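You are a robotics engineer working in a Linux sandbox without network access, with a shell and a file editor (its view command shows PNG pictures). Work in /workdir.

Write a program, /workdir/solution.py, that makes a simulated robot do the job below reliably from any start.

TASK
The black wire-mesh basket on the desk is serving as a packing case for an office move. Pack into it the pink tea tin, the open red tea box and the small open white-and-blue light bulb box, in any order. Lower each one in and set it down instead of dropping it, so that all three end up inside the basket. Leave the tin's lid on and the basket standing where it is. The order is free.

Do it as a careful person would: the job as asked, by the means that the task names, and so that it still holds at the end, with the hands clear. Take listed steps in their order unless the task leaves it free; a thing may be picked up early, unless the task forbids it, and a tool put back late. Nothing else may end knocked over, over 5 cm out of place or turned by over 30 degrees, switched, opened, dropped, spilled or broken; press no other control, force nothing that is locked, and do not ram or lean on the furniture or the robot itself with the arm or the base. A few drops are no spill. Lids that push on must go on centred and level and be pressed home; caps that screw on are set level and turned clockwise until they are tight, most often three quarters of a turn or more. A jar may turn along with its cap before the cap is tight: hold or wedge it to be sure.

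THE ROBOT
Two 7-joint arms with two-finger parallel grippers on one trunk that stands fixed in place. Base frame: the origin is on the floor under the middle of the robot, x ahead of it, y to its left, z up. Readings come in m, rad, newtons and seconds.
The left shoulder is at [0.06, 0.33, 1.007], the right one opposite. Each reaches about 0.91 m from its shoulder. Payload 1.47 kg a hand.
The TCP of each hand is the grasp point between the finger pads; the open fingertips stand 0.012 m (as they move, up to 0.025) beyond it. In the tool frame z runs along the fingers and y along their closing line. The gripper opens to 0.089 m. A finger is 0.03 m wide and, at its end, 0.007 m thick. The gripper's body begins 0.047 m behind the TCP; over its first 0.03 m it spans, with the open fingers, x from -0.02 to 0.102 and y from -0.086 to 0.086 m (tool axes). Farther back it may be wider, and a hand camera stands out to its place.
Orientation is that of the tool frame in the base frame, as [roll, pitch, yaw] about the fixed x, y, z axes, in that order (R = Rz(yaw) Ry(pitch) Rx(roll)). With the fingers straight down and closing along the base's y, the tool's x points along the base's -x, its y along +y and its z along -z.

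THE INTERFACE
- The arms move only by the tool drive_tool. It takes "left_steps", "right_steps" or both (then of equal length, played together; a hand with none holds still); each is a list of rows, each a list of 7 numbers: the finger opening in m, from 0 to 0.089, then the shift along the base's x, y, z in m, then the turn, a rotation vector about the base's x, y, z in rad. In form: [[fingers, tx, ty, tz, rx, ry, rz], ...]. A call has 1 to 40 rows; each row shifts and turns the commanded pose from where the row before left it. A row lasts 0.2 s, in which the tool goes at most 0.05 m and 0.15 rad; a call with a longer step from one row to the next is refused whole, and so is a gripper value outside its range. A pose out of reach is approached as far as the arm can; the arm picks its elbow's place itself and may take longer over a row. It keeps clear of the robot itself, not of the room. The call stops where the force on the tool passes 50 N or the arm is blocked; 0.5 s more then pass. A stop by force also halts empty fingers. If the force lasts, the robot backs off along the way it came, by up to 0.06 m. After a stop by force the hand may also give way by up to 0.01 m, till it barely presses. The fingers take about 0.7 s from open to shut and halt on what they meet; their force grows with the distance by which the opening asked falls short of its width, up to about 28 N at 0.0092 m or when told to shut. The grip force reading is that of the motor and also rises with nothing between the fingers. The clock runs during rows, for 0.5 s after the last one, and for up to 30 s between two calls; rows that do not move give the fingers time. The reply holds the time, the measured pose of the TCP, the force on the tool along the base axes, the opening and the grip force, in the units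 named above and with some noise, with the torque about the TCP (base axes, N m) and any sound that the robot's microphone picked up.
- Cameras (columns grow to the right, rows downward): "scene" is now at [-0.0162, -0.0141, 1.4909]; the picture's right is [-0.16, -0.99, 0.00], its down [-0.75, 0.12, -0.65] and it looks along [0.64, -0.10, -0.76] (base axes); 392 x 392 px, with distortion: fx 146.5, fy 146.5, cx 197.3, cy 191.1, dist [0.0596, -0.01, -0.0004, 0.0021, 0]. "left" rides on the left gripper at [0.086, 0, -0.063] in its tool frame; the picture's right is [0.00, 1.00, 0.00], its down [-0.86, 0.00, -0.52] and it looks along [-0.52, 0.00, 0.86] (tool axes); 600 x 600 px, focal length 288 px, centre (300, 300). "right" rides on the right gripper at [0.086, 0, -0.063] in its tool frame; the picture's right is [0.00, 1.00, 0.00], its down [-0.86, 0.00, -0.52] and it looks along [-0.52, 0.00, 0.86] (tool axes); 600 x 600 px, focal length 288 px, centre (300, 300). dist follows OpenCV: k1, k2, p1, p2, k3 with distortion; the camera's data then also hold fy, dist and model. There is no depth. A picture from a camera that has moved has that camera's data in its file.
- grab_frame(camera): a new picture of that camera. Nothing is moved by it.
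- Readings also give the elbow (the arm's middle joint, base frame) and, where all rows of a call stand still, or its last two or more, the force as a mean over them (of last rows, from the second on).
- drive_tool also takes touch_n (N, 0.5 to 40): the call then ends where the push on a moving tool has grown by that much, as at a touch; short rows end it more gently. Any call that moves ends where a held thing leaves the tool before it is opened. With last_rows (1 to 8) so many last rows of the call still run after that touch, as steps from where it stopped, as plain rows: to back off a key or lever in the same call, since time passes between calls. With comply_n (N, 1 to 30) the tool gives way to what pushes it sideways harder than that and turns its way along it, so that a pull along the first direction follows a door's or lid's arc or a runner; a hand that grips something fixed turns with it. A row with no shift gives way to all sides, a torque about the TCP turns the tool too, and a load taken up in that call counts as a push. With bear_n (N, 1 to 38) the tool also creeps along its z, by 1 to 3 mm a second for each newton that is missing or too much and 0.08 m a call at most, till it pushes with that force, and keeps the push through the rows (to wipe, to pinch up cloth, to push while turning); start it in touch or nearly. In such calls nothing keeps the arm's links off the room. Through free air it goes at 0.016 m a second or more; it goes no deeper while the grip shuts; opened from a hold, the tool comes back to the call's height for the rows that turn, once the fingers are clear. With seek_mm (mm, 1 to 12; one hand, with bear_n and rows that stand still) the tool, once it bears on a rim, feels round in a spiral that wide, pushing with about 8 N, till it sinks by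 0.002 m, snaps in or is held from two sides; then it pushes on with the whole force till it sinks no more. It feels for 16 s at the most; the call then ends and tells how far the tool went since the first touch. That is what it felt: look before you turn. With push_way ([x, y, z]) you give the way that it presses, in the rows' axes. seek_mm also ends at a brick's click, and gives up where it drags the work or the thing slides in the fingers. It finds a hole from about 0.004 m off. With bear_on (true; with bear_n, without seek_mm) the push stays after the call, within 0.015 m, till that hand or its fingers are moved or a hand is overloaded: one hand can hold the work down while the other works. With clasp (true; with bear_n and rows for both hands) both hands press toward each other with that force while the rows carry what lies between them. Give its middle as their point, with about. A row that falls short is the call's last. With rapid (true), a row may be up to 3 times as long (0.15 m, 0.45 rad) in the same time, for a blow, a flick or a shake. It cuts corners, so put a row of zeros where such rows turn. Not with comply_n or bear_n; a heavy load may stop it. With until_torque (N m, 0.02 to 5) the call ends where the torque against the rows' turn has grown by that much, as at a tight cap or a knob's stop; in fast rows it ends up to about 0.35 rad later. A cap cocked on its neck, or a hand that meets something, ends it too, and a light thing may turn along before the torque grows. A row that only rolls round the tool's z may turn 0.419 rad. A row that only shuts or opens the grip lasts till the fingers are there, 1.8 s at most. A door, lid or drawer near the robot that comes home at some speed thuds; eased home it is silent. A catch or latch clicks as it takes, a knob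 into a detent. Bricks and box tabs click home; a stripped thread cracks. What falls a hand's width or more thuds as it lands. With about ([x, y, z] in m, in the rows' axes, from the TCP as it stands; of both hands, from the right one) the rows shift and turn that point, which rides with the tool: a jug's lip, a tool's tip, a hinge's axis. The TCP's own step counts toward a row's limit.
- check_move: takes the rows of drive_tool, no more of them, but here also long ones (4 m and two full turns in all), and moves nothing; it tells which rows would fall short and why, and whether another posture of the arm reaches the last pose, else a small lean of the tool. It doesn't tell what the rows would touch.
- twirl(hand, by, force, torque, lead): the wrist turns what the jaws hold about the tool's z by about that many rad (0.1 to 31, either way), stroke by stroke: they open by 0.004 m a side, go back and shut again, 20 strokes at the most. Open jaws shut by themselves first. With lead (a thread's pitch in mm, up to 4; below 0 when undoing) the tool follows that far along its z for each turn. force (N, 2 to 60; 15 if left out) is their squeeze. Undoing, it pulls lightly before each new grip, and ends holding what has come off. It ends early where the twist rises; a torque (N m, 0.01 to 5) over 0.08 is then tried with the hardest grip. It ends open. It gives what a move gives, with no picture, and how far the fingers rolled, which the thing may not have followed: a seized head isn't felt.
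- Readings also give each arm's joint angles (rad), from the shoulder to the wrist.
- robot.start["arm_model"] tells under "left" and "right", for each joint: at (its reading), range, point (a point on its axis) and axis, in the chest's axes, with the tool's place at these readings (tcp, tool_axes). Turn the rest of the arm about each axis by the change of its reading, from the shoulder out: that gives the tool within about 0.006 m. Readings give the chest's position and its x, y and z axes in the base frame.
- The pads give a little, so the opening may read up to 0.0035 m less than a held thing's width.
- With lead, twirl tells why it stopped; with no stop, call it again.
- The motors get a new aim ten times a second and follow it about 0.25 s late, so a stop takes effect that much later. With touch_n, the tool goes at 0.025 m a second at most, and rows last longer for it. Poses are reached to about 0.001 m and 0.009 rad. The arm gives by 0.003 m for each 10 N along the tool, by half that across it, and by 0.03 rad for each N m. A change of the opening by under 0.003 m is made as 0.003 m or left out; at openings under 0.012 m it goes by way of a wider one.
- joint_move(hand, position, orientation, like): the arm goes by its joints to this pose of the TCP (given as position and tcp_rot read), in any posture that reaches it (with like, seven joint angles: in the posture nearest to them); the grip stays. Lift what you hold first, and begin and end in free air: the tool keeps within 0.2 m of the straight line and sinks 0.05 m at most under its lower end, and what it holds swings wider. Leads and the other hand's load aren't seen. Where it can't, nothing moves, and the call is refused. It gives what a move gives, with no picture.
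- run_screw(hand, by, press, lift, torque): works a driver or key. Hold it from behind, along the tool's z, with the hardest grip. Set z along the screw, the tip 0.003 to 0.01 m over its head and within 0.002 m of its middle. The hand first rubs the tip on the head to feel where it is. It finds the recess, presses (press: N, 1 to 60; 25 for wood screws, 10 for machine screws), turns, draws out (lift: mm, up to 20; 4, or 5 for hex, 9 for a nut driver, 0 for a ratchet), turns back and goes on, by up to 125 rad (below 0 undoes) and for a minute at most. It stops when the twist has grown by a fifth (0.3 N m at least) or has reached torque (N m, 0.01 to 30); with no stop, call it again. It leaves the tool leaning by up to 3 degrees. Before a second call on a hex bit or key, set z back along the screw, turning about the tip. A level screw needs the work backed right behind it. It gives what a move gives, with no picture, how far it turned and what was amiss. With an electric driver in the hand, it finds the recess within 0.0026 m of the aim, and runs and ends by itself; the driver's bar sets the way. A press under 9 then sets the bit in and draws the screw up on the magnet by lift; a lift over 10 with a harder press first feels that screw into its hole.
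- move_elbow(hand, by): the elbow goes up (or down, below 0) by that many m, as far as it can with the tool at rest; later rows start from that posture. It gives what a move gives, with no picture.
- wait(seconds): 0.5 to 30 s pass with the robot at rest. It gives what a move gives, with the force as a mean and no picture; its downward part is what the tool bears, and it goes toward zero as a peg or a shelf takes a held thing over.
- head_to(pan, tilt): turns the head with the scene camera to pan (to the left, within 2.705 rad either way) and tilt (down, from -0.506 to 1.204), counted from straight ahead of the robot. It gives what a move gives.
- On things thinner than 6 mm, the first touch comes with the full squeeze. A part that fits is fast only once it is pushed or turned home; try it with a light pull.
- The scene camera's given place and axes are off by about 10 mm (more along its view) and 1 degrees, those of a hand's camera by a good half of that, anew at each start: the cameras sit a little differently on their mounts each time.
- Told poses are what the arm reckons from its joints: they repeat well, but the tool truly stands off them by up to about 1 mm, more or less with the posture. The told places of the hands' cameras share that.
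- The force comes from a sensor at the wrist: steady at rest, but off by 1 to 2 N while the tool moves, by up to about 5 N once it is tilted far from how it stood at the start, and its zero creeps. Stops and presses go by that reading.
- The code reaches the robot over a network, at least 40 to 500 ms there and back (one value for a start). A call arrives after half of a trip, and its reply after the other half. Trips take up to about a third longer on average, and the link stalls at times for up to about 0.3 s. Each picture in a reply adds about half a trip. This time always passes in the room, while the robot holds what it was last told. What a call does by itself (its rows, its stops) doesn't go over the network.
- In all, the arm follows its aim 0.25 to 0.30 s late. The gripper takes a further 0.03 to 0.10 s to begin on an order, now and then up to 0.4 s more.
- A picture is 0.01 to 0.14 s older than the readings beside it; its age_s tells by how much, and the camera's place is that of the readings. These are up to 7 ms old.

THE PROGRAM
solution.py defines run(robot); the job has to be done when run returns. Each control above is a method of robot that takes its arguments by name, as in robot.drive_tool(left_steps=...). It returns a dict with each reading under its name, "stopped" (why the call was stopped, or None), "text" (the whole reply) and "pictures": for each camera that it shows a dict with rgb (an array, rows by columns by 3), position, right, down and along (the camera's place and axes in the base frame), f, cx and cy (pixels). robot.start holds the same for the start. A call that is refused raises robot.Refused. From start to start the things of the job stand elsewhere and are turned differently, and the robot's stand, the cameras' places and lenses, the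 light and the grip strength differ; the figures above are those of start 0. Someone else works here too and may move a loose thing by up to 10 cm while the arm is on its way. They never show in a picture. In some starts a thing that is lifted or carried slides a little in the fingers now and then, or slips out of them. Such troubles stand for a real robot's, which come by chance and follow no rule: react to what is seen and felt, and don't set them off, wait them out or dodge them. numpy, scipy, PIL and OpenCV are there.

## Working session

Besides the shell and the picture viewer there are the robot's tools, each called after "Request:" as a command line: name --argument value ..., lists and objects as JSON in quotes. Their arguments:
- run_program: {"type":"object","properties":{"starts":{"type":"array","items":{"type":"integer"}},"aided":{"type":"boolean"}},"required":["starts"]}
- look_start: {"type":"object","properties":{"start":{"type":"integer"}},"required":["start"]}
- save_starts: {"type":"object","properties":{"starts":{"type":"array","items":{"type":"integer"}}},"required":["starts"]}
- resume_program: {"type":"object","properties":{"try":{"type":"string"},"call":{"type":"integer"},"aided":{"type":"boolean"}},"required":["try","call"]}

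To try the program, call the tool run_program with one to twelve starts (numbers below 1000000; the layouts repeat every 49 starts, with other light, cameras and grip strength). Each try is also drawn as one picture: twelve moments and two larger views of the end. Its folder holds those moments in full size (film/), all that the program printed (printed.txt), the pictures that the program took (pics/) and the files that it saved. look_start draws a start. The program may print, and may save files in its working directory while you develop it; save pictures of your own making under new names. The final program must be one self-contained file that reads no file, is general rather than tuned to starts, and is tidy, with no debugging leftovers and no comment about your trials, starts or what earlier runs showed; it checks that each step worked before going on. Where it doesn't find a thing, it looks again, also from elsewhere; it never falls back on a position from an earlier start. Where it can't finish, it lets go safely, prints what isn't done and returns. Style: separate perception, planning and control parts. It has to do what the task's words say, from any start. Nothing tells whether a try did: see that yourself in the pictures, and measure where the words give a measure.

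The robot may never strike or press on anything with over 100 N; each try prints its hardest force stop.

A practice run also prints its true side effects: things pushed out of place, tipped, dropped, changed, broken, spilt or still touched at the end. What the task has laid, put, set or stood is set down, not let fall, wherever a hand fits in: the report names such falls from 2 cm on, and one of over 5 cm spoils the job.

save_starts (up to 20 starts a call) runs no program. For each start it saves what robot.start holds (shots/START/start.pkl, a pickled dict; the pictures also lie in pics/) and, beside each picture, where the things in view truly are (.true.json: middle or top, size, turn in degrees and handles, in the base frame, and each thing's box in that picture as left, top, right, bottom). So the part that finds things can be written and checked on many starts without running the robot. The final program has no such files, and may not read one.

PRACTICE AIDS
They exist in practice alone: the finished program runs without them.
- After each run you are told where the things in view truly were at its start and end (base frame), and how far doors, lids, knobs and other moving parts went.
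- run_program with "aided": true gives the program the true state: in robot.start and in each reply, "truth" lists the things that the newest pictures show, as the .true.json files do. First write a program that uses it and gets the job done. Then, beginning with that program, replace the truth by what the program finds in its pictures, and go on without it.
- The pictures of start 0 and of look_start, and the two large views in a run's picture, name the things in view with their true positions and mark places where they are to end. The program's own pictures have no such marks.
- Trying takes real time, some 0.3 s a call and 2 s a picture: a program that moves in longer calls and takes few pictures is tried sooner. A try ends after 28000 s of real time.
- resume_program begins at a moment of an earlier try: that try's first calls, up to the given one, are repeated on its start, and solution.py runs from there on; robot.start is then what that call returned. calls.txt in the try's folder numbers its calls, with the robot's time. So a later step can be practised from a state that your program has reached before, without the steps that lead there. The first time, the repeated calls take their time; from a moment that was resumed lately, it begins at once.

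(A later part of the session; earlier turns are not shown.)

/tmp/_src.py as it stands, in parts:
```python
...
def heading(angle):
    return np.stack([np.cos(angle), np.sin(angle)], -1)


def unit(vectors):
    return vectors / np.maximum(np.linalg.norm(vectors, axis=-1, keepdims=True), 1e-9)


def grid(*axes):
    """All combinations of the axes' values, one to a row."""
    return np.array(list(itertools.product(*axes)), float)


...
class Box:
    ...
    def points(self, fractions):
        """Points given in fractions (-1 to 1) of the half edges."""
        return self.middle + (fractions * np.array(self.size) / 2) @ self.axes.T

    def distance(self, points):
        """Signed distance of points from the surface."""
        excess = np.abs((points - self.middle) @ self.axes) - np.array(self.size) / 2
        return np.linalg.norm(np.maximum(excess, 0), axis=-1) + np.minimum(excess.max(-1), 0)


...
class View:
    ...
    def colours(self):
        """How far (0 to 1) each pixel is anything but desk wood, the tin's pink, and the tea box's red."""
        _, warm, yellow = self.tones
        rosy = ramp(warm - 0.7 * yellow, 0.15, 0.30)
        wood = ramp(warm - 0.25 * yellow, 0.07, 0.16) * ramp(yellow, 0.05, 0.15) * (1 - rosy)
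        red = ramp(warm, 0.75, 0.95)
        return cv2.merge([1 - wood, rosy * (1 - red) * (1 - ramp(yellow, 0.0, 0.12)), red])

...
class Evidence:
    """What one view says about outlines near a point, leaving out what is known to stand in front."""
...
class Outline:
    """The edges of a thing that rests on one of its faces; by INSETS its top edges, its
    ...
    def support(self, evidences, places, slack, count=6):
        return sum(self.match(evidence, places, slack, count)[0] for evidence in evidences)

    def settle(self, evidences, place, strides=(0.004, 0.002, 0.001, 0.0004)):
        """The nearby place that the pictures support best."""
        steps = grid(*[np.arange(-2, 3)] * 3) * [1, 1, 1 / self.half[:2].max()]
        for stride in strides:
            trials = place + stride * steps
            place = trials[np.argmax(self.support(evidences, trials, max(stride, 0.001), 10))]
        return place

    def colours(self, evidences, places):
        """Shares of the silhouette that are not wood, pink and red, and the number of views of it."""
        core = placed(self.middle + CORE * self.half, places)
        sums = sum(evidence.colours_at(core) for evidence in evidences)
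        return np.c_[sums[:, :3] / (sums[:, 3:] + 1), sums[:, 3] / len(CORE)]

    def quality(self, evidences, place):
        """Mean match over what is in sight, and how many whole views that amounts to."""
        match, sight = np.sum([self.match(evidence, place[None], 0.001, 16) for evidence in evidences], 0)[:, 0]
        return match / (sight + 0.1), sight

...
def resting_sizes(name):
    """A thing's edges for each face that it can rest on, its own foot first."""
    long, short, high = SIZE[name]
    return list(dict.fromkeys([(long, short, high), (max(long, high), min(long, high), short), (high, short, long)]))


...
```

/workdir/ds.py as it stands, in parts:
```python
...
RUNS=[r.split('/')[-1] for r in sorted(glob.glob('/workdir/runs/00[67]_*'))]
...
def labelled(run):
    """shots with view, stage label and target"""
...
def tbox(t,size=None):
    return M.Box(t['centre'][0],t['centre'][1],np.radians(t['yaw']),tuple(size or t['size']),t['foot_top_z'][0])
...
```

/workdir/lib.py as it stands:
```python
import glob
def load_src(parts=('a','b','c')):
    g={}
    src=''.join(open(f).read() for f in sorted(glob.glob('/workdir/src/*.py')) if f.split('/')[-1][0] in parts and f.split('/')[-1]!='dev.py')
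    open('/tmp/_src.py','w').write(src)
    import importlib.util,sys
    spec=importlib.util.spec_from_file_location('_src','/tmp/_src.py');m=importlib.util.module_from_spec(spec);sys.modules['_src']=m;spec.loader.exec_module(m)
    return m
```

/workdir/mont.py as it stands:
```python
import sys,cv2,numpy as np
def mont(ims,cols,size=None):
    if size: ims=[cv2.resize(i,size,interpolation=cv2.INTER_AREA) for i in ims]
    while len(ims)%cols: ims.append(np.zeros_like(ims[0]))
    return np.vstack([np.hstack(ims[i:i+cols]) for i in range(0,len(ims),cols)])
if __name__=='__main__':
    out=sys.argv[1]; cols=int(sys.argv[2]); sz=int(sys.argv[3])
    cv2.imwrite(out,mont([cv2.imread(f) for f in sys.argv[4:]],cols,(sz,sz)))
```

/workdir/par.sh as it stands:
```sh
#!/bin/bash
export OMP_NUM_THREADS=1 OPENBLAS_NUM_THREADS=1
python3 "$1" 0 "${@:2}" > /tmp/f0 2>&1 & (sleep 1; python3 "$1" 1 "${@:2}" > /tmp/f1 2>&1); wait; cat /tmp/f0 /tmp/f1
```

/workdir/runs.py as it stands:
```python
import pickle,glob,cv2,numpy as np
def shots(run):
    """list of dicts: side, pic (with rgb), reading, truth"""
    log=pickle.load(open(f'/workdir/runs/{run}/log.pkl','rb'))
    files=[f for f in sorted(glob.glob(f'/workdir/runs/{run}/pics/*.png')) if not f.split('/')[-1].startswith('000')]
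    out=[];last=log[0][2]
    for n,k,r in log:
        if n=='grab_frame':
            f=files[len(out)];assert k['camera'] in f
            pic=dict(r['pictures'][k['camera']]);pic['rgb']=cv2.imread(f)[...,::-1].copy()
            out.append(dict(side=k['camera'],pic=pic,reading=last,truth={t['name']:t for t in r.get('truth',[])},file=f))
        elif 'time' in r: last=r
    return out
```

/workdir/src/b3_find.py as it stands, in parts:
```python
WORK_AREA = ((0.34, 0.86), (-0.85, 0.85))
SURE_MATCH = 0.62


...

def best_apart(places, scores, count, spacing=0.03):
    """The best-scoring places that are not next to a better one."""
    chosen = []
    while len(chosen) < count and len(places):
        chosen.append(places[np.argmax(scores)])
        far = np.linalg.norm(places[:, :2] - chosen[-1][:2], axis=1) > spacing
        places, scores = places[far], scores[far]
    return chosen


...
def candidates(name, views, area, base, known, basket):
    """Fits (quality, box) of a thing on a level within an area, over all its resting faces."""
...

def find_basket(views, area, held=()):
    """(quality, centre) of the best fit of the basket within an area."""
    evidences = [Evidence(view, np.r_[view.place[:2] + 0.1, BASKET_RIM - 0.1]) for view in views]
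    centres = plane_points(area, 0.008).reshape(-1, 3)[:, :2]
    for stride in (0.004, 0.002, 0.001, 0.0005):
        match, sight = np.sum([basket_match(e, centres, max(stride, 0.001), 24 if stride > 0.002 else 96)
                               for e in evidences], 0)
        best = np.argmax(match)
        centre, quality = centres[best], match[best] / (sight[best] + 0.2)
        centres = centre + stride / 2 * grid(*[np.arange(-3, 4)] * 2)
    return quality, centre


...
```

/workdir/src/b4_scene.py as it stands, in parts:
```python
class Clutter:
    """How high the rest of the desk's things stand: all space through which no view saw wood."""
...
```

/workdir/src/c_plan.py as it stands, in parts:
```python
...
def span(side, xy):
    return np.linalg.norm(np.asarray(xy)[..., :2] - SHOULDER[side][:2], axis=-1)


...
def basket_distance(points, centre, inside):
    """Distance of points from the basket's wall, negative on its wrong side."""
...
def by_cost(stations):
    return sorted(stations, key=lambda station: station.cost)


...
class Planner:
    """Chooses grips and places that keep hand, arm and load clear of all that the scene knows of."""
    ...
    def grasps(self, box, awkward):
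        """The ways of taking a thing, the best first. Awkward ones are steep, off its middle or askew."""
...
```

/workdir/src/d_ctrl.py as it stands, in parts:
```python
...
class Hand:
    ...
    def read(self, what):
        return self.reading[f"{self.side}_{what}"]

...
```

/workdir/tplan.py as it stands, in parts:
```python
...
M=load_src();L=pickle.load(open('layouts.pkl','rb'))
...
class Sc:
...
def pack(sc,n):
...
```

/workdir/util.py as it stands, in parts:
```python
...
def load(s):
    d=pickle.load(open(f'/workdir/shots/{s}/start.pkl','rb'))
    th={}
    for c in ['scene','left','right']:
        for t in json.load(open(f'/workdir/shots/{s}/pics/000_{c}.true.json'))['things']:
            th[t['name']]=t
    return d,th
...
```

View /workdir/start0/pics/000_scene.png

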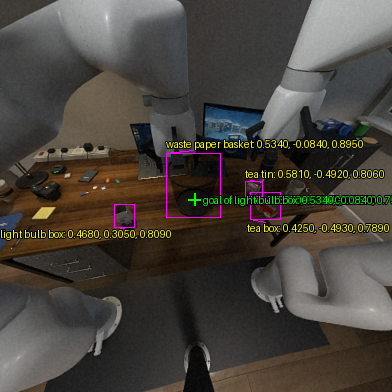

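```bash
cd /workdir && cat > tplan2.py <<'EOF'
import sys
from tplan import *
par=int(sys.argv[1]);mode=sys.argv[2];rng=np.random.default_rng(par+10)
def legal(sc,n,b,gap=0.01):
    p=b.points(M.grid(np.linspace(-1,1,7),np.linspace(-1,1,7),(-1,1)))
    if M.basket_distance(p,sc.basket,False).min()<gap: return False
    if any(o.distance(p).min()<gap for k,o in sc.boxes.items() if k!=n): return False
    return (p[:,0]-sc.clutter.e).min()>-0.01
bad=0;tot=0
for s in list(L)[par::2]:
  for rep in range(3):
    sc=Sc(L[s]);n=M.PACKING_ORDER[rep];b=sc.boxes[n]
    for k in range(200):
        if mode=='move':
            d=rng.uniform(.04,.10)*M.heading(rng.uniform(0,6.3));nb=M.replace(b,x=b.x+d[0],y=b.y+d[1])
        elif mode=='near':
            d=rng.uniform(.04,.10)*M.unit(sc.basket-b.xy+rng.normal(size=2)*.03);nb=M.replace(b,x=b.x+d[0],y=b.y+d[1])
        else:
            d=rng.uniform(.0,.08)*M.heading(rng.uniform(0,6.3));sz=M.resting_sizes(n);nb=M.Box(b.x+d[0],b.y+d[1],rng.uniform(0,3.14),sz[rng.integers(1,len(sz))])
        if legal(sc,n,nb): break
    sc.boxes[n]=nb
    order=M.PACKING_ORDER if not(mode=='lie' and n==M.TIN) else (M.BULB,M.TIN,M.TEA)
    res=[pack(sc,k) for k in order];tot+=1
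    if not all(r[1] for r in res) or '-v' in sys.argv:
        bad+=not all(r[1] for r in res);print(s,n[-6:],np.round([nb.x,nb.y,nb.yaw],3),nb.size,'bk',sc.basket.round(3),round(np.linalg.norm(nb.xy-sc.basket),3),'span',[round(float(M.span(a,nb.xy)),2) for a in M.SIDES],' |'.join(r[0] for r in res),flush=True)
print('bad',bad,'of',tot)
EOF
time ./par.sh tplan2.py move; time ./par.sh tplan2.py near; time ./par.sh tplan2.py lie
```

```text
bad 0 of 60
bad 0 of 60
14 ea box [ 0.501 -0.467  0.419] (0.14, 0.066, 0.078) bk [ 0.534 -0.21 ] 0.259 span [0.91, 0.46]  NOPLAN | [r> p+0.00 d24 a10 r42/23 0s] | NOPLAN
20 ea box [ 0.537 -0.266  2.985] (0.14, 0.066, 0.078) bk [0.632 0.052] 0.332 span [0.76, 0.48]  NOPLAN | [l> p+0.00 d24 a10 r82/20 0s] | NOPLAN
24 ea tin [ 0.57  -0.399 -0.07 ] (0.082, 0.082, 0.116) bk [0.552 0.002] 0.401 span [0.89, 0.51]  NOPLAN | [l> p+0.00 d24 a10 r82/22 0s] | NOPLAN
32 ea box [0.459 0.039 0.035] (0.14, 0.066, 0.078) bk [0.504 0.168] 0.137 span [0.49, 0.54]  [r> p+0.00 d15 a10 r89/16 0s] | [l> p+0.00 d24 a10 r82/13 0s] | NOPLAN
36 ea tin [ 0.666 -0.061 -0.175] (0.082, 0.082, 0.116) bk [0.648 0.075] 0.137 span [0.72, 0.66]  NOPLAN | [l> p+0.00 d24 a10 r82/20 0s] | [l> p-0.25 d24 a10 r39/8 1s]
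bad 5 of 60
27 ea tin [ 0.631 -0.279 -1.222] (0.082, 0.082, 0.116) bk [0.665 0.108] 0.389 span [0.84, 0.57]  NOPLAN | [l> p+0.00 d24 a10 r25/20 0s] | NOPLAN
bad 1 of 60
bad 0 of 60
bad 0 of 60
real	0m52.426s
user	1m37.464s
sys	0m2.093s

real	0m52.762s
user	1m37.720s
sys	0m2.043s

real	0m47.450s
user	1m23.996s
sys	0m1.849s
```

```bash
cd /workdir && cat > tplan3.py <<'EOF'
from tplan import *
import cv2
from mont import mont
cases=[(14,M.TEA,[0.501,-0.467,0.419]),(20,M.TEA,[0.537,-0.266,2.985]),(24,M.TIN,[0.57,-0.399,-0.07]),(32,M.TEA,[0.459,0.039,0.035]),(36,M.TIN,[0.666,-0.061,-0.175]),(27,M.TIN,[0.631,-0.279,-1.222])]
ims=[]
for s,n,p in cases:
    sc=Sc(L[s]);sc.boxes[n]=M.Box(*p,M.SIZE[n])
    im=np.full((400,400,3),255,np.uint8);c=np.array(p[:2]);f=lambda q:(200-(np.array(q)[...,:2]-c)[...,::-1]*700).astype(np.int32)
    cv2.circle(im,tuple(f(sc.basket).tolist()),int(.127*700),(0,0,0));cv2.circle(im,tuple(f(sc.basket).tolist()),int(.106*700),(0,0,0))
    for k,b in sc.boxes.items():
        cv2.polylines(im,[f(b.points(np.array([[1,1,0],[1,-1,0],[-1,-1,0],[-1,1,0]])))],True,{M.TIN:(255,0,255),M.TEA:(0,0,255),M.BULB:(255,0,0)}[k],2)
        pl=M.Planner(sc,k);print(s,k,[(g.side,round(g.cost,1),round(g.room,3)) for g in M.by_cost(pl.grasps(b,False)+pl.grasps(b,True))[:3]])
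    ims.append(im)
cv2.imwrite('viz/p3.png',mont(ims,3))
EOF
python3 tplan3.py
```

```text
14 tea tin []
14 light bulb box [('right', np.float64(0.0), np.float64(0.042)), ('right', np.float64(0.2), np.float64(0.047)), ('left', np.float64(0.2), np.float64(0.05))]
14 tea box []
20 tea tin []
20 light bulb box [('left', np.float64(0.0), np.float64(0.082)), ('left', np.float64(0.0), np.float64(0.082)), ('left', np.float64(0.2), np.float64(0.091))]
20 tea box []
24 tea tin []
24 light bulb box [('left', np.float64(0.0), np.float64(0.082)), ('left', np.float64(0.0), np.float64(0.082)), ('left', np.float64(0.0), np.float64(0.082))]
24 tea box []
32 tea tin [('right', np.float64(0.0), np.float64(0.08)), ('right', np.float64(0.0), np.float64(0.078)), ('right', np.float64(0.0), np.float64(0.08))]
32 light bulb box [('left', np.float64(0.1), np.float64(0.082)), ('left', np.float64(0.1), np.float64(0.082)), ('left', np.float64(0.2), np.float64(0.082))]
32 tea box []
36 tea tin []
36 light bulb box [('left', np.float64(0.0), np.float64(0.082)), ('left', np.float64(0.0), np.float64(0.082)), ('left', np.float64(0.0), np.float64(0.082))]
36 tea box [('right', np.float64(0.0), np.float64(0.042)), ('right', np.float64(0.2), np.float64(0.051)), ('right', np.float64(0.4), np.float64(0.039))]
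27 tea tin []
27 light bulb box [('left', np.float64(0.0), np.float64(0.025)), ('left', np.float64(0.0), np.float64(0.055)), ('left', np.float64(0.0), np.float64(0.049))]
27 tea box []
```

View /workdir/viz/p3.png

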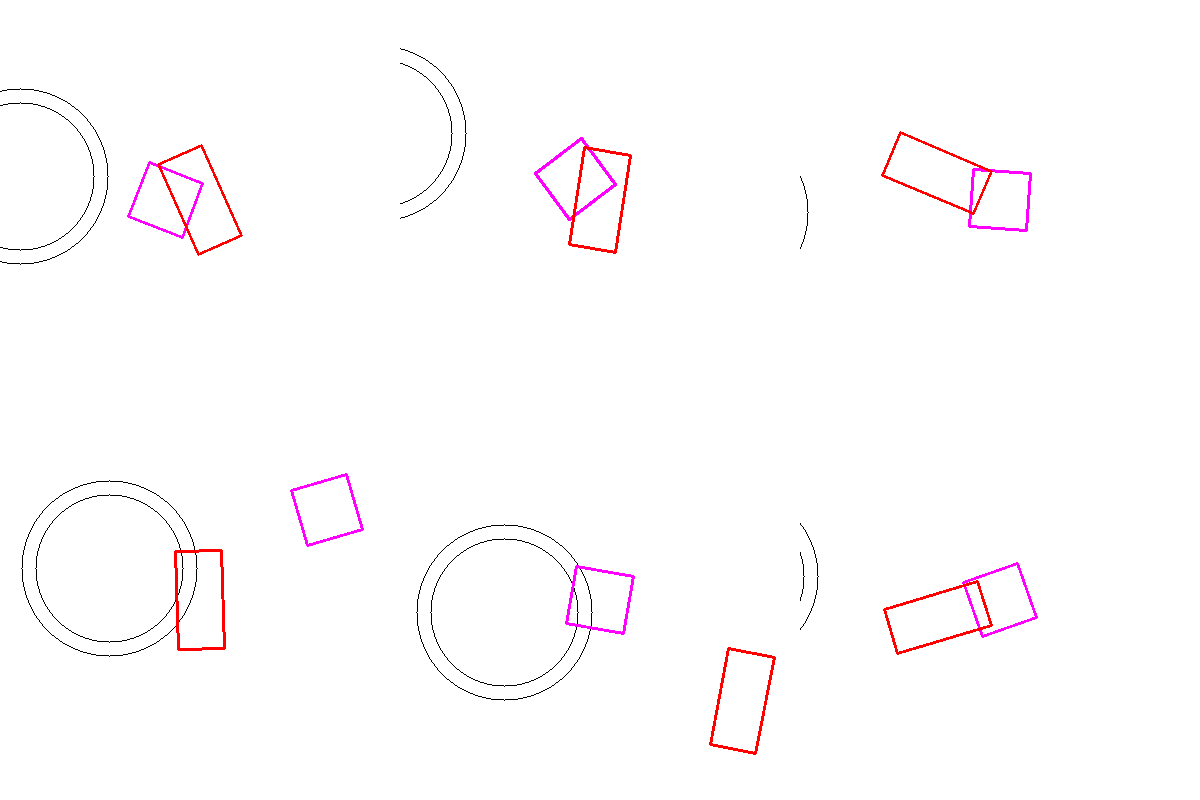

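```bash
cd /workdir && cat > tmoved.py <<'EOF'
from ds import *
import time,sys
rng=np.random.default_rng(0)
R={}
for r in RUNS[int(sys.argv[1])::2]:
    S=labelled(r);bk=np.array([s for s in S if 'waste paper basket' in s['truth']][0]['truth']['waste paper basket']['centre'][:2])
    for s in S[8:]:
        if s['stage'] not in('hover','pre','grasp','packed','high'): continue
        n=s['target'];t=s['truth'][n]
        if t['tilt']>5: continue
        b=tbox(t);o=M.Outline(n,M.SIZE[n],b.base)
        oth=[tbox(tt) for k,tt in s['truth'].items() if k in M.SIZE and k!=n]
        ev=[M.Evidence(s['view'],b.middle,oth,bk)]
        p0=np.array([b.x,b.y,b.yaw])
        for k in range(9):
            d=rng.normal(size=3)*[.002,.002,.04] if k==0 else np.r_[rng.uniform(.025,.1)*M.heading(rng.uniform(0,6.3) if k>2 else b.yaw+np.pi*k),0]
            p=o.settle(ev,p0+d);q,si=o.quality(ev,p);c=o.colours(ev,p[None])[0]
            R.setdefault((n,s['stage'],'true' if k==0 else 'off'),[]).append([np.linalg.norm(p[:2]-p0[:2]),q,si,*c[:3]])
pickle.dump(R,open(f'/tmp/R{sys.argv[1]}.pkl','wb'))
EOF
time ./par.sh tmoved.py; python3 -c "
import pickle,numpy as np
np.set_printoptions(precision=2,suppress=True,linewidth=200)
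A,B=[pickle.load(open(f'/tmp/R{i}.pkl','rb')) for i in (0,1)]
for k in sorted(set(A)|set(B)):
    a=np.array(A.get(k,[])+B.get(k,[]))
    if k[2]=='off': a=a[a[:,0]>0.012]
    print(k,len(a),'q',np.percentile(a[:,1],[0,5,50,90,97,100]),'sight',np.percentile(a[:,2],[0,50]),'solid',np.percentile(a[:,3],[0,50,100]))
"
```

```text
('light bulb box', 'grasp', 'off') 150 q [0.02 0.09 0.21 0.34 0.38 0.46] sight [0.19 0.64] solid [0.   0.43 0.96]
('light bulb box', 'grasp', 'true') 19 q [0.57 0.58 0.86 0.95 0.96 0.96] sight [0.67 0.84] solid [0.46 0.83 0.96]
('light bulb box', 'high', 'off') 24 q [0.04 0.09 0.17 0.24 0.33 0.36] sight [1. 1.] solid [0.   0.38 0.96]
('light bulb box', 'high', 'true') 3 q [0.93 0.93 0.96 0.99 1.   1.  ] sight [1. 1.] solid [0.87 0.93 0.96]
('light bulb box', 'hover', 'off') 196 q [0.03 0.06 0.17 0.35 0.43 0.55] sight [0.9 1. ] solid [0.   0.24 0.9 ]
('light bulb box', 'hover', 'true') 25 q [0.81 0.83 1.01 1.08 1.11 1.13] sight [1. 1.] solid [0.59 0.9  0.96]
('light bulb box', 'packed', 'off') 142 q [0.   0.09 0.25 0.55 0.71 0.91] sight [0.25 1.  ] solid [0.   0.67 0.96]
('light bulb box', 'packed', 'true') 18 q [0.54 0.61 0.73 0.89 0.91 0.92] sight [0.33 1.  ] solid [0.67 0.93 0.96]
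('light bulb box', 'pre', 'off') 191 q [-0.    0.09  0.19  0.31  0.34  0.43] sight [0.15 1.  ] solid [0.   0.32 0.95]
('light bulb box', 'pre', 'true') 24 q [0.76 0.77 0.93 1.05 1.06 1.07] sight [0.89 1.  ] solid [0.67 0.89 0.96]
('tea box', 'grasp', 'off') 174 q [-0.07  0.02  0.18  0.43  0.48  0.55] sight [0.02 0.48] solid [0.07 0.72 0.96]
('tea box', 'grasp', 'true') 22 q [0.71 0.74 0.84 0.96 1.07 1.14] sight [0.51 0.69] solid [0.92 0.96 0.96]
('tea box', 'high', 'off') 64 q [0.04 0.09 0.27 0.51 0.77 0.85] sight [0.67 1.  ] solid [0.   0.39 0.93]
('tea box', 'high', 'true') 8 q [0.98 1.02 1.23 1.31 1.31 1.31] sight [1. 1.] solid [0.88 0.91 0.96]
('tea box', 'hover', 'off') 190 q [-0.03  0.06  0.26  0.72  0.86  0.97] sight [0.79 1.  ] solid [0.   0.61 0.96]
('tea box', 'hover', 'true') 24 q [0.85 0.86 1.09 1.27 1.3  1.32] sight [1. 1.] solid [0.86 0.96 0.96]
('tea box', 'packed', 'off') 246 q [-0.01  0.1   0.29  0.62  0.77  1.07] sight [0.7 1. ] solid [0.   0.64 0.96]
('tea box', 'packed', 'true') 31 q [0.89 0.91 1.07 1.21 1.24 1.28] sight [1. 1.] solid [0.74 0.89 0.96]
('tea box', 'pre', 'off') 189 q [0.04 0.1  0.23 0.46 0.53 0.76] sight [0.38 0.89] solid [0.   0.64 0.96]
('tea box', 'pre', 'true') 24 q [0.72 0.76 0.86 1.04 1.09 1.1 ] sight [0.84 1.  ] solid [0.85 0.96 0.96]
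('tea tin', 'grasp', 'off') 165 q [-0.08  0.04  0.2   0.44  0.51  0.69] sight [0.21 0.62] solid [0.   0.78 0.96]
('tea tin', 'grasp', 'true') 21 q [0.87 0.94 1.15 1.29 1.32 1.32] sight [0.58 0.71] solid [0.93 0.96 0.96]
('tea tin', 'high', 'off') 24 q [0.07 0.12 0.27 0.41 0.5  0.5 ] sight [1. 1.] solid [0.13 0.69 0.89]
('tea tin', 'high', 'true') 3 q [1.29 1.29 1.33 1.36 1.36 1.37] sight [1. 1.] solid [0.96 0.96 0.96]
('tea tin', 'hover', 'off') 163 q [-0.1   0.06  0.21  0.41  0.45  0.52] sight [0.67 1.  ] solid [0.   0.56 0.96]
('tea tin', 'hover', 'true') 21 q [1.05 1.07 1.23 1.36 1.38 1.39] sight [1. 1.] solid [0.96 0.96 0.96]
('tea tin', 'packed', 'off') 143 q [0.   0.05 0.2  0.4  0.49 0.56] sight [0.23 1.  ] solid [0.   0.86 0.96]
('tea tin', 'packed', 'true') 18 q [0.48 0.61 0.98 1.08 1.1  1.11] sight [0.25 1.  ] solid [0.   0.96 0.96]
('tea tin', 'pre', 'off') 160 q [-0.04  0.05  0.22  0.39  0.44  0.5 ] sight [0.57 0.9 ] solid [0.02 0.68 0.96]
('tea tin', 'pre', 'true') 21 q [0.99 1.04 1.27 1.34 1.35 1.36] sight [1. 1.] solid [0.95 0.96 0.96]
real	0m42.339s
user	1m15.061s
sys	0m1.882s
```

```bash
cd /workdir && python3 -c "
import pickle,glob,numpy as np
np.set_printoptions(precision=2,suppress=True,linewidth=200)
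A=[]
for f in sorted(glob.glob('shots/*/start.pkl')):
    s=pickle.load(open(f,'rb'));A.append(np.r_[s['left_position'],s['left_tcp_rot'],s['right_position'],s['right_tcp_rot'],s['left_joint angles'][6],s['right_joint angles'][6]])
A=np.array(A);print(len(A));print(A.min(0));print(A.max(0));print(A[:8])
"; cat runs/007_start9/dev.txt | cut -c1-220; python3 -c "
import pickle
L=pickle.load(open('/workdir/runs/007_start12/log.pkl','rb'))
for i,(n,k,r) in enumerate(L):
    if r.get('stopped'): print(i,r['text'][:900]);print()
" | head -40
```

```text
40
[ 0.27 -0.06  1.23 -3.14 -0.   -3.14  0.21 -0.33  1.23 -3.14 -0.   -3.14 -2.56 -2.59]
[ 0.46  0.26  1.33  3.14  0.    3.14  0.43 -0.04  1.35  3.14  0.    3.14 -2.14  2.76]
[[ 0.32 -0.01  1.23 -3.14  0.   -3.14  0.29 -0.26  1.26  3.14  0.   -3.14 -2.23 -2.43]
 [ 0.28  0.16  1.28  3.14 -0.    3.14  0.33 -0.33  1.28 -3.14  0.   -3.14 -2.4  -2.59]
 [ 0.31  0.1   1.29 -3.14  0.    3.14  0.36 -0.16  1.23 -3.14  0.    3.14 -2.4  -2.42]
 [ 0.32 -0.01  1.23  3.14  0.   -3.14  0.23 -0.22  1.32  3.14  0.   -3.14 -2.23 -2.42]
 [ 0.31  0.09  1.27 -3.14  0.   -3.14  0.31 -0.24  1.27  3.14  0.    3.14 -2.39 -2.4 ]
 [ 0.32 -0.01  1.23 -3.14  0.    3.14  0.3  -0.25  1.28 -3.14  0.    3.14 -2.23 -2.33]
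 [ 0.31 -0.06  1.23 -3.14  0.    3.14  0.22 -0.24  1.34  3.14  0.    3.14 -2.14 -2.42]
 [ 0.32  0.06  1.23  3.14  0.   -3.14  0.31 -0.24  1.23 -3.14  0.   -3.14 -2.33 -2.39]]
tea tin attempt 0 right right [ 0.664 -0.259  0.852  1.344  0.   ] 0.08
   closed 47.1 gap 0.0812 F [-0.9, 0.0, 2.1] [-0.02, 0.0, 0.0] rel [-0.0093  0.0002  0.0466] 0 lean 0
   lifted 50.5 gap 0.0812 F [-0.1, -0.4, -4.2] [0.07, -0.03, 0.0] rel [-0.0089  0.0004  0.0443] 11 lean 10
   over 53.5 gap 0.0812 F [0.3, 0.0, -2.9] [0.01, 0.03, 0.0] rel [-0.0099  0.0001  0.0457] 5 lean 5
   down True [ 0.0015  0.0004 -0.0003] room 0.016
   down 69.0 gap 0.0812 F [0.1, -0.1, -2.1] [0.02, -0.02, 0.0] rel [-0.0097  0.0005  0.0457] 0 lean 0
   placed None [('ea tin', [0.526, -0.001, 0.81], -111.0, 0), ('basket', [0.537, 0.032, 0.895], 89.0, 0), ('ea box', [0.488, -0.38, 0.789], 50.0, 0), ('lb box', [0.554, 0.413, 0.809], -27.0, 0), ('lid', [0.526, -0.001, 0
light bulb box attempt 0 left left [ 0.563  0.408  0.854 -0.471  0.   ] 0.084
   closed 90.9 gap 0.0603 F [0.0, -0.7, 2.3] [0.09, 0.1, 0.02] rel [-0.01    0.0008  0.0451] 0 lean 0
   lifted 94.2 gap 0.0603 F [-0.2, -0.3, -1.0] [0.04, -0.03, 0.01] rel [-0.0101  0.      0.0447] 1 lean 0
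   over 97.9 gap 0.0603 F [-0.2, 0.1, -1.0] [-0.02, -0.03, 0.01] rel [-0.0095 -0.0002  0.0453] 2 lean 2
   down True [ 0.0006 -0.0005 -0.0006] room 0.014
   down 113.3 gap 0.0603 F [-0.5, -0.2, -0.1] [0.07, -0.13, 0.02] rel [-0.0103  0.0007  0.0454] 1 lean 0
   placed None [('ea tin', [0.526, -0.001, 0.81], -111.0, 0), ('basket', [0.537, 0.032, 0.895], 89.0, 0), ('ea box', [0.488, -0.38, 0.789], 50.0, 0), ('lb box', [0.557, 0.079, 0.813], -113.0, 0), ('lid', [0.526, -0.001, 
tea box attempt 0 right right [ 0.494 -0.372  0.808  0.873  0.   ] 0.038
   closed 136.8 gap 0.0644 F [0.1, 0.2, 0.3] [0.02, -0.1, -0.01] rel [-0.0102  0.0003  0.019 ] 0 lean 0
   lifted 140.2 gap 0.0644 F [0.4, 0.0, -1.5] [0.02, 0.04, 0.0] rel [-0.0106 -0.0003  0.0188] 1 lean 0
   over 144.0 gap 0.0644 F [0.1, 0.3, -1.5] [-0.01, 0.01, 0.0] rel [-0.0108  0.0002  0.0185] 9 lean 9
   down True [ 0.0001 -0.0012  0.0025] room 0.019
   down 156.4 gap 0.0644 F [-0.2, -0.3, 0.5] [0.01, -0.06, -0.01] rel [-0.0102  0.0005  0.0184] 1 lean 0
   placed None [('ea tin', [0.526, -0.001, 0.81], -111.0, 0), ('basket', [0.537, 0.032, 0.895], 89.0, 0), ('ea box', [0.532, 0.016, 0.912], 69.0, 3), ('lb box', [0.557, 0.079, 0.813], -113.0, 0), ('lid', [0.526, -0.001, 
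   final None [('ea tin', [0.526, -0.001, 0.81], -111.0, 0), ('basket', [0.537, 0.032, 0.895], 89.0, 0), ('ea box', [0.532, 0.016, 0.912], 69.0, 3), ('lb box', [0.557, 0.079, 0.813], -113.0, 0), ('lid', [0.526, -0.001, 0
29 time: 40.5
left_position: [0.3006, 0.4701, 1.2195]
left_tcp_rot: [-3.14, -0.195, 0.298]
left_wrist_force: [-0.1, 0.0, -0.6]
left_wrist_torque: [0.0, -0.02, -0.01]
left_finger_gap: 0.0888
left_gripper_force: 0.0
left_joint angles: [-0.461, -0.686, -0.056, 1.941, 0.003, 1.695, -0.208]
left_elbow: [-0.071, 0.2678, 1.2671]
right_position: [0.6796, -0.3237, 1.052]
right_tcp_rot: [3.135, 0.002, 1.78]
right_wrist_force: [0.0, -0.3, -0.2]
right_wrist_torque: [0.02, -0.02, 0.0]
right_finger_gap: 0.0
right_gripper_force: 22.9
right_joint angles: [0.258, 0.578, -0.417, 1.045, 0.223, 1.552, -1.88]
right_elbow: [0.2591, -0.299, 1.226]
right joints allow a turn about the tool's z of: [5.236, -1.222]
chest position: [0.0001, 0.0, 1.0067]
chest axes: [[1.0, 0.0, 0.0], [0.0, 1.0, 0.0], [0.0, 0.0, 1.0]]
head pan, tilt: [-0.11, 0.717]
heard: pop, thud, thud
stopped in row 7 (right hand): the held thing lef

51 time: 85.3
left_position: [0.5492, -0.068, 0.8755]
left_tcp_rot: [3.14, -0.002, -1.126]
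left_wrist_force: [0.4, -0.6, 0.0]
left_wrist_torque: [0.1, 0.1, 0.01]
left_finger_gap: 0.0556
left_gripper_force: 26.5
left_joint angles: [0.374, 0.672, 0.426, 1.417, -0.288, 1.112, -0.281]
left_elbow: [0.257, 0.2289, 1.206]
right_position: [0.2992, -0.4694, 1.2196]
right_tcp_rot: [-3.138, -0.199, -0.304]
right_wrist_force: [-0.1, -0.1, 0.1]
right_wrist_torque: [0.01, -0.02, 0.0]
right_finger_gap: 0.0888
right_gripper_force: 0.1
right_joint angles: [0.089, -0.757, -0.305, 1.934, -0.236, 1.737, 0.084]
```

```bash
cd /workdir && python3 -c "
import pickle
L=pickle.load(open('/workdir/runs/007_start12/log.pkl','rb'))
for t in L[0][2]['truth']:
    if t['name'] in('lid','tea tin'): print(t)
for i in range(24,33):
    n,k,r=L[i];print(i,n,r.get('time'),r.get('right_position'),r.get('right_finger_gap'),r.get('right_wrist_force'),r.get('stopped'),[ (t['name'],t['centre'],t['tilt']) for t in r.get('truth',[]) if t['name'] in('lid','tea tin')] if n=='grab_frame' else '')
"; grep -h LOST runs/00[5-7]*/dev.txt | cut -c1-100; grep -B3 -A3 -h "heard" runs/00[5-7]*/dev.txt | cut -c1-160 | grep -i "heard\|stopped"
```

```text
{'name': 'tea tin', 'centre': [0.682, -0.334, 0.806], 'size': [0.074, 0.074, 0.113], 'yaw': -78.0, 'tilt': 0, 'foot_top_z': [0.75, 0.863]}
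24 grab_frame None None None None None [('tea tin', [0.682, -0.334, 0.806], 0), ('lid', [0.682, -0.334, 0.857], 0)]
25 drive_tool 37.0 [0.6793, -0.3246, 0.852] 0.0888 [0.1, -0.1, 0.1] None 
26 grab_frame None None None None None [('tea tin', [0.682, -0.334, 0.806], 0), ('lid', [0.682, -0.334, 0.857], 0)]
27 drive_tool 38.5 [0.6795, -0.3245, 0.8524] 0.0813 [0.1, -0.1, 2.4] None 
28 grab_frame None None None None None [('tea tin', [0.682, -0.334, 0.806], 0), ('lid', [0.682, -0.334, 0.857], 0)]
29 drive_tool 40.5 [0.6796, -0.3237, 1.052] 0.0 [0.0, -0.3, -0.2] stopped in row 7 (right hand): the held thing left the tool; the commanded pose is now the measured one 
30 drive_tool 42.3 [0.6795, -0.3234, 1.0522] 0.0888 [0.0, -0.3, 0.0] None 
31 grab_frame None None None None None [('tea tin', [0.556, -0.343, 0.787], 90), ('lid', [0.756, -0.321, 0.759], 180)]
32 drive_tool 44.5 [0.6807, -0.3239, 1.1791] 0.0888 [-0.3, 0.0, 0.1] None 
   LOST lift 125.0 [ 0.5178 -0.183   1.1664] bout the tool's z of: [5.76, -0.698]
   LOST lift 126.3 [ 0.5516 -0.475   1.0815] rn about the tool's z of: [1.745, -4.363]
   LOST lift 126.2 [ 0.5619 -0.5811  1.1799] rn about the tool's z of: [4.014, -2.269]
   LOST lift 40.5 [ 0.6796 -0.3237  1.052 ] n about the tool's z of: [5.236, -1.222]
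heard: thud, thud
stopped in row 11 (left hand): the held thing left the tool; the commanded pose is now the measured one
heard: thud
stopped in row 9 (right hand): the held thing left the tool; the commanded pose is now the measured one
heard: thud
stopped in row 11 (right hand): the held thing left the tool; the commanded pose is now the measured one
heard: pop, thud, thud
stopped in row 7 (right hand): the held thing left the tool; the commanded pose is now the measured one
```

```bash
cd /workdir && python3 - <<'EOF'
import re
p='src/b3_find.py';s=open(p).read()
s=s.replace("SURE_MATCH = 0.62\n","").replace("def find_basket(views, area, held=()):","def find_basket(views, area):")
open(p,'w').write(s)
EOF
cat >> src/b4_scene.py <<'EOF'


BASKET_QUALITY, SURE_QUALITY, FAIR_QUALITY, LEAST_QUALITY = 0.45, 0.88, 0.70, 0.48
SAME_PLACE = 0.015


class Scene:
    """What is known of the desk: the basket's centre, a box for each thing that was found, and the clutter."""

    def __init__(self):
        self.basket, self.clutter = None, None
        self.boxes = {}
        self.lookalikes = {}
        self.mishaps = []

    def in_basket(self, box):
        return box.base > DESK + 0.002

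    def others(self, name):
        return [box for other, box in self.boxes.items() if other != name]

    def note_mishap(self, station):
        self.mishaps.append(station)

    def mishaps_near(self, side, pose):
        return sum(station.side == side and np.all(np.abs(station.pose - pose) < (0.012, 0.012, 0.02, 0.3, 0.1))
                   for station in self.mishaps)

    def survey(self, views, least):
        """Takes in views of the whole desk."""
        quality, centre = find_basket(views, WORK_AREA)
        if quality > BASKET_QUALITY:
            self.basket = centre
            self.review(views, WORK_AREA, least)
            self.clutter = self.clutter or Clutter(views, self.basket, self.boxes.values())

    def review(self, views, area, least):
        """Checks the things known within an area against new views, and seeks there those that are missing.
        A packed thing that the views don't show may just be covered, and is kept."""
        for name in (TIN, TEA, BULB):
            box = self.boxes.get(name)
            if box and (not within(area, box.xy) or self.refit(name, views)):
                continue
            if not self.seek(name, views, area, least) and box and not self.in_basket(box):
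                del self.boxes[name]

    def seek(self, name, views, area, least):
        """Seeks a thing on the desk and in the basket; tells whether it was found."""
        others = self.others(name)
        levels = [DESK]
        if name in self.lookalikes:
            levels += [BASKET_FLOOR] + [box.top for box in others if self.in_basket(box)]
        fits = [(quality - 0.2 * any(np.linalg.norm(box.xy - xy) < 0.03 for xy in self.lookalikes.get(name, ())), box)
                for base in levels for quality, box in candidates(name, views, area, base, others, self.basket)]
        quality, best = max(fits, key=lambda fit: fit[0], default=(0.0, None))
        if quality < least:
            return False
        self.boxes[name] = best
        self.lookalikes.setdefault(name, [box.xy for _, box in fits if np.linalg.norm(box.xy - best.xy) > 0.12])
        return True

    def refit(self, name, views):
        """Brings a thing's box up to date, if the views show it about where it was thought to be."""
        box = self.boxes[name]
        outline = Outline(name, box.size, box.base)
        evidences = [Evidence(view, box.middle, self.others(name), self.basket) for view in views]
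        place = outline.settle(evidences, np.array([box.x, box.y, box.yaw]))
        if outline.quality(evidences, place)[0] < LEAST_QUALITY:
            return False
        if not self.in_basket(box):
            steps = np.arange(-0.11, 0.111, 0.005)
            around = place + grid(steps, steps, (0,))
            rival = outline.settle(evidences, around[np.argmax(outline.support(evidences, around, 0.004, 3))])
            here, there = outline.support(evidences, np.array([place, rival]), 0.001, 16)
            if there > here + 0.1 and SAME_PLACE < np.linalg.norm(rival[:2] - place[:2]):
                return False
        self.boxes[name] = outline.box(place)
        return True
EOF
python3 - <<'EOF'
p='/workdir/src/b3_find.py';s=open(p).read()
s=s.replace('''def best_apart(''','''def within(area, xy):
    return all(low <= value <= high for value, (low, high) in zip(xy, area))


def best_apart(''',1)
open(p,'w').write(s)
EOF
cat > tmoved.py <<'EOF'
from ds import *
import time,sys
rng=np.random.default_rng(0)
R={}
for r in RUNS[int(sys.argv[1])::2]:
    S=labelled(r);bk=np.array([s for s in S if 'waste paper basket' in s['truth']][0]['truth']['waste paper basket']['centre'][:2])
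    for s in S[8:]:
        if s['stage'] not in('hover','pre','grasp','packed','high'): continue
        n=s['target'];t=s['truth'][n]
        if t['tilt']>5: continue
        b=tbox(t,M.SIZE[n])
        for k in range(5):
            sc=M.Scene();sc.basket=bk;sc.boxes={k:tbox(tt) for k,tt in s['truth'].items() if k in M.SIZE}
            d=rng.normal(size=3)*[.002,.002,.04] if k==0 else np.r_[rng.uniform(.025,.1)*M.heading(rng.uniform(0,6.3) if k>2 else b.yaw+np.pi*k),0]
            sc.boxes[n]=M.replace(b,x=b.x+d[0],y=b.y+d[1],yaw=b.yaw+d[2]);t0=time.time()
            ok=sc.refit(n,[s['view']]);e=np.linalg.norm(sc.boxes[n].xy-b.xy)
            R.setdefault((n,s['stage'],'true' if k==0 else 'off'),[]).append([ok,ok and e>0.01,time.time()-t0])
pickle.dump(R,open(f'/tmp/R{sys.argv[1]}.pkl','wb'))
EOF
time ./par.sh tmoved.py; python3 -c "
import pickle,numpy as np
np.set_printoptions(precision=2,suppress=True,linewidth=200)
A,B=[pickle.load(open(f'/tmp/R{i}.pkl','rb')) for i in (0,1)]
for k in sorted(set(A)|set(B)):
    a=np.array(A.get(k,[])+B.get(k,[]))
    print(k,len(a),'ok',a[:,0].sum(),'wrong',a[:,1].sum(),'t',a[:,2].max().round(2))
"
```

```text
('light bulb box', 'grasp', 'off') 76 ok 0.0 wrong 0.0 t 0.33
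('light bulb box', 'grasp', 'true') 19 ok 19.0 wrong 0.0 t 0.32
('light bulb box', 'high', 'off') 12 ok 0.0 wrong 0.0 t 0.14
('light bulb box', 'high', 'true') 3 ok 3.0 wrong 0.0 t 0.17
('light bulb box', 'hover', 'off') 100 ok 1.0 wrong 0.0 t 0.17
('light bulb box', 'hover', 'true') 25 ok 25.0 wrong 0.0 t 0.23
('light bulb box', 'packed', 'off') 72 ok 6.0 wrong 6.0 t 0.13
('light bulb box', 'packed', 'true') 18 ok 18.0 wrong 0.0 t 0.14
('light bulb box', 'pre', 'off') 96 ok 0.0 wrong 0.0 t 0.28
('light bulb box', 'pre', 'true') 24 ok 24.0 wrong 0.0 t 0.4
('tea box', 'grasp', 'off') 88 ok 0.0 wrong 0.0 t 0.45
('tea box', 'grasp', 'true') 22 ok 22.0 wrong 0.0 t 0.37
('tea box', 'high', 'off') 32 ok 2.0 wrong 2.0 t 0.16
('tea box', 'high', 'true') 8 ok 8.0 wrong 0.0 t 0.17
('tea box', 'hover', 'off') 96 ok 1.0 wrong 1.0 t 0.19
('tea box', 'hover', 'true') 24 ok 24.0 wrong 0.0 t 0.23
('tea box', 'packed', 'off') 124 ok 28.0 wrong 28.0 t 0.11
('tea box', 'packed', 'true') 31 ok 31.0 wrong 0.0 t 0.16
('tea box', 'pre', 'off') 96 ok 2.0 wrong 2.0 t 0.28
('tea box', 'pre', 'true') 24 ok 24.0 wrong 0.0 t 0.29
('tea tin', 'grasp', 'off') 84 ok 3.0 wrong 0.0 t 0.38
('tea tin', 'grasp', 'true') 21 ok 21.0 wrong 0.0 t 0.32
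('tea tin', 'high', 'off') 12 ok 0.0 wrong 0.0 t 0.12
('tea tin', 'high', 'true') 3 ok 3.0 wrong 0.0 t 0.17
('tea tin', 'hover', 'off') 84 ok 3.0 wrong 2.0 t 0.16
('tea tin', 'hover', 'true') 21 ok 21.0 wrong 0.0 t 0.29
('tea tin', 'packed', 'off') 72 ok 7.0 wrong 5.0 t 0.1
('tea tin', 'packed', 'true') 18 ok 17.0 wrong 0.0 t 0.13
('tea tin', 'pre', 'off') 84 ok 2.0 wrong 0.0 t 0.24
('tea tin', 'pre', 'true') 21 ok 21.0 wrong 0.0 t 0.25
real	1m58.649s
user	3m47.015s
sys	0m3.618s
```

```bash
cd /workdir && python3 - <<'EOF'
p='/workdir/src/b4_scene.py';s=open(p).read()
a=s.index("        if outline.quality(evidences, place)[0] < LEAST_QUALITY:");b=s.index("        self.boxes[name] = outline.box(place)\n        return True")
s=s[:a]+'''        steps = np.arange(-0.11, 0.111, 0.004)
        around = place + grid(steps, steps, (0,))
        rival = outline.settle(evidences, around[np.argmax(outline.support(evidences, around, 0.003, 4))])
        here, there = outline.support(evidences, np.array([place, rival]), 0.001, 16)
        moved = there > here + 0.1 and np.linalg.norm(rival[:2] - place[:2]) > SAME_PLACE
        if moved or outline.quality(evidences, place)[0] < LEAST_QUALITY:
            return False
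'''+s[b:]
open(p,'w').write(s)
EOF
time ./par.sh tmoved.py; python3 -c "
import pickle,numpy as np
np.set_printoptions(precision=2,suppress=True,linewidth=200)
A,B=[pickle.load(open(f'/tmp/R{i}.pkl','rb')) for i in (0,1)]
for k in sorted(set(A)|set(B)):
    a=np.array(A.get(k,[])+B.get(k,[]))
    if a[:,1].sum() or (k[2]=='true' and a[:,0].min()==0): print(k,len(a),'ok',a[:,0].sum(),'wrong',a[:,1].sum(),'t',a[:,2].max().round(2))
"
```

```text
('tea box', 'high', 'off') 32 ok 2.0 wrong 2.0 t 0.2
('tea box', 'hover', 'off') 96 ok 1.0 wrong 1.0 t 0.25
('tea box', 'packed', 'off') 124 ok 3.0 wrong 3.0 t 0.18
('tea box', 'pre', 'off') 96 ok 2.0 wrong 2.0 t 0.43
('tea tin', 'hover', 'off') 84 ok 3.0 wrong 2.0 t 0.32
('tea tin', 'packed', 'off') 72 ok 7.0 wrong 5.0 t 0.16
('tea tin', 'packed', 'true') 18 ok 17.0 wrong 0.0 t 0.19
real	2m50.387s
user	5m27.669s
sys	0m4.304s
```

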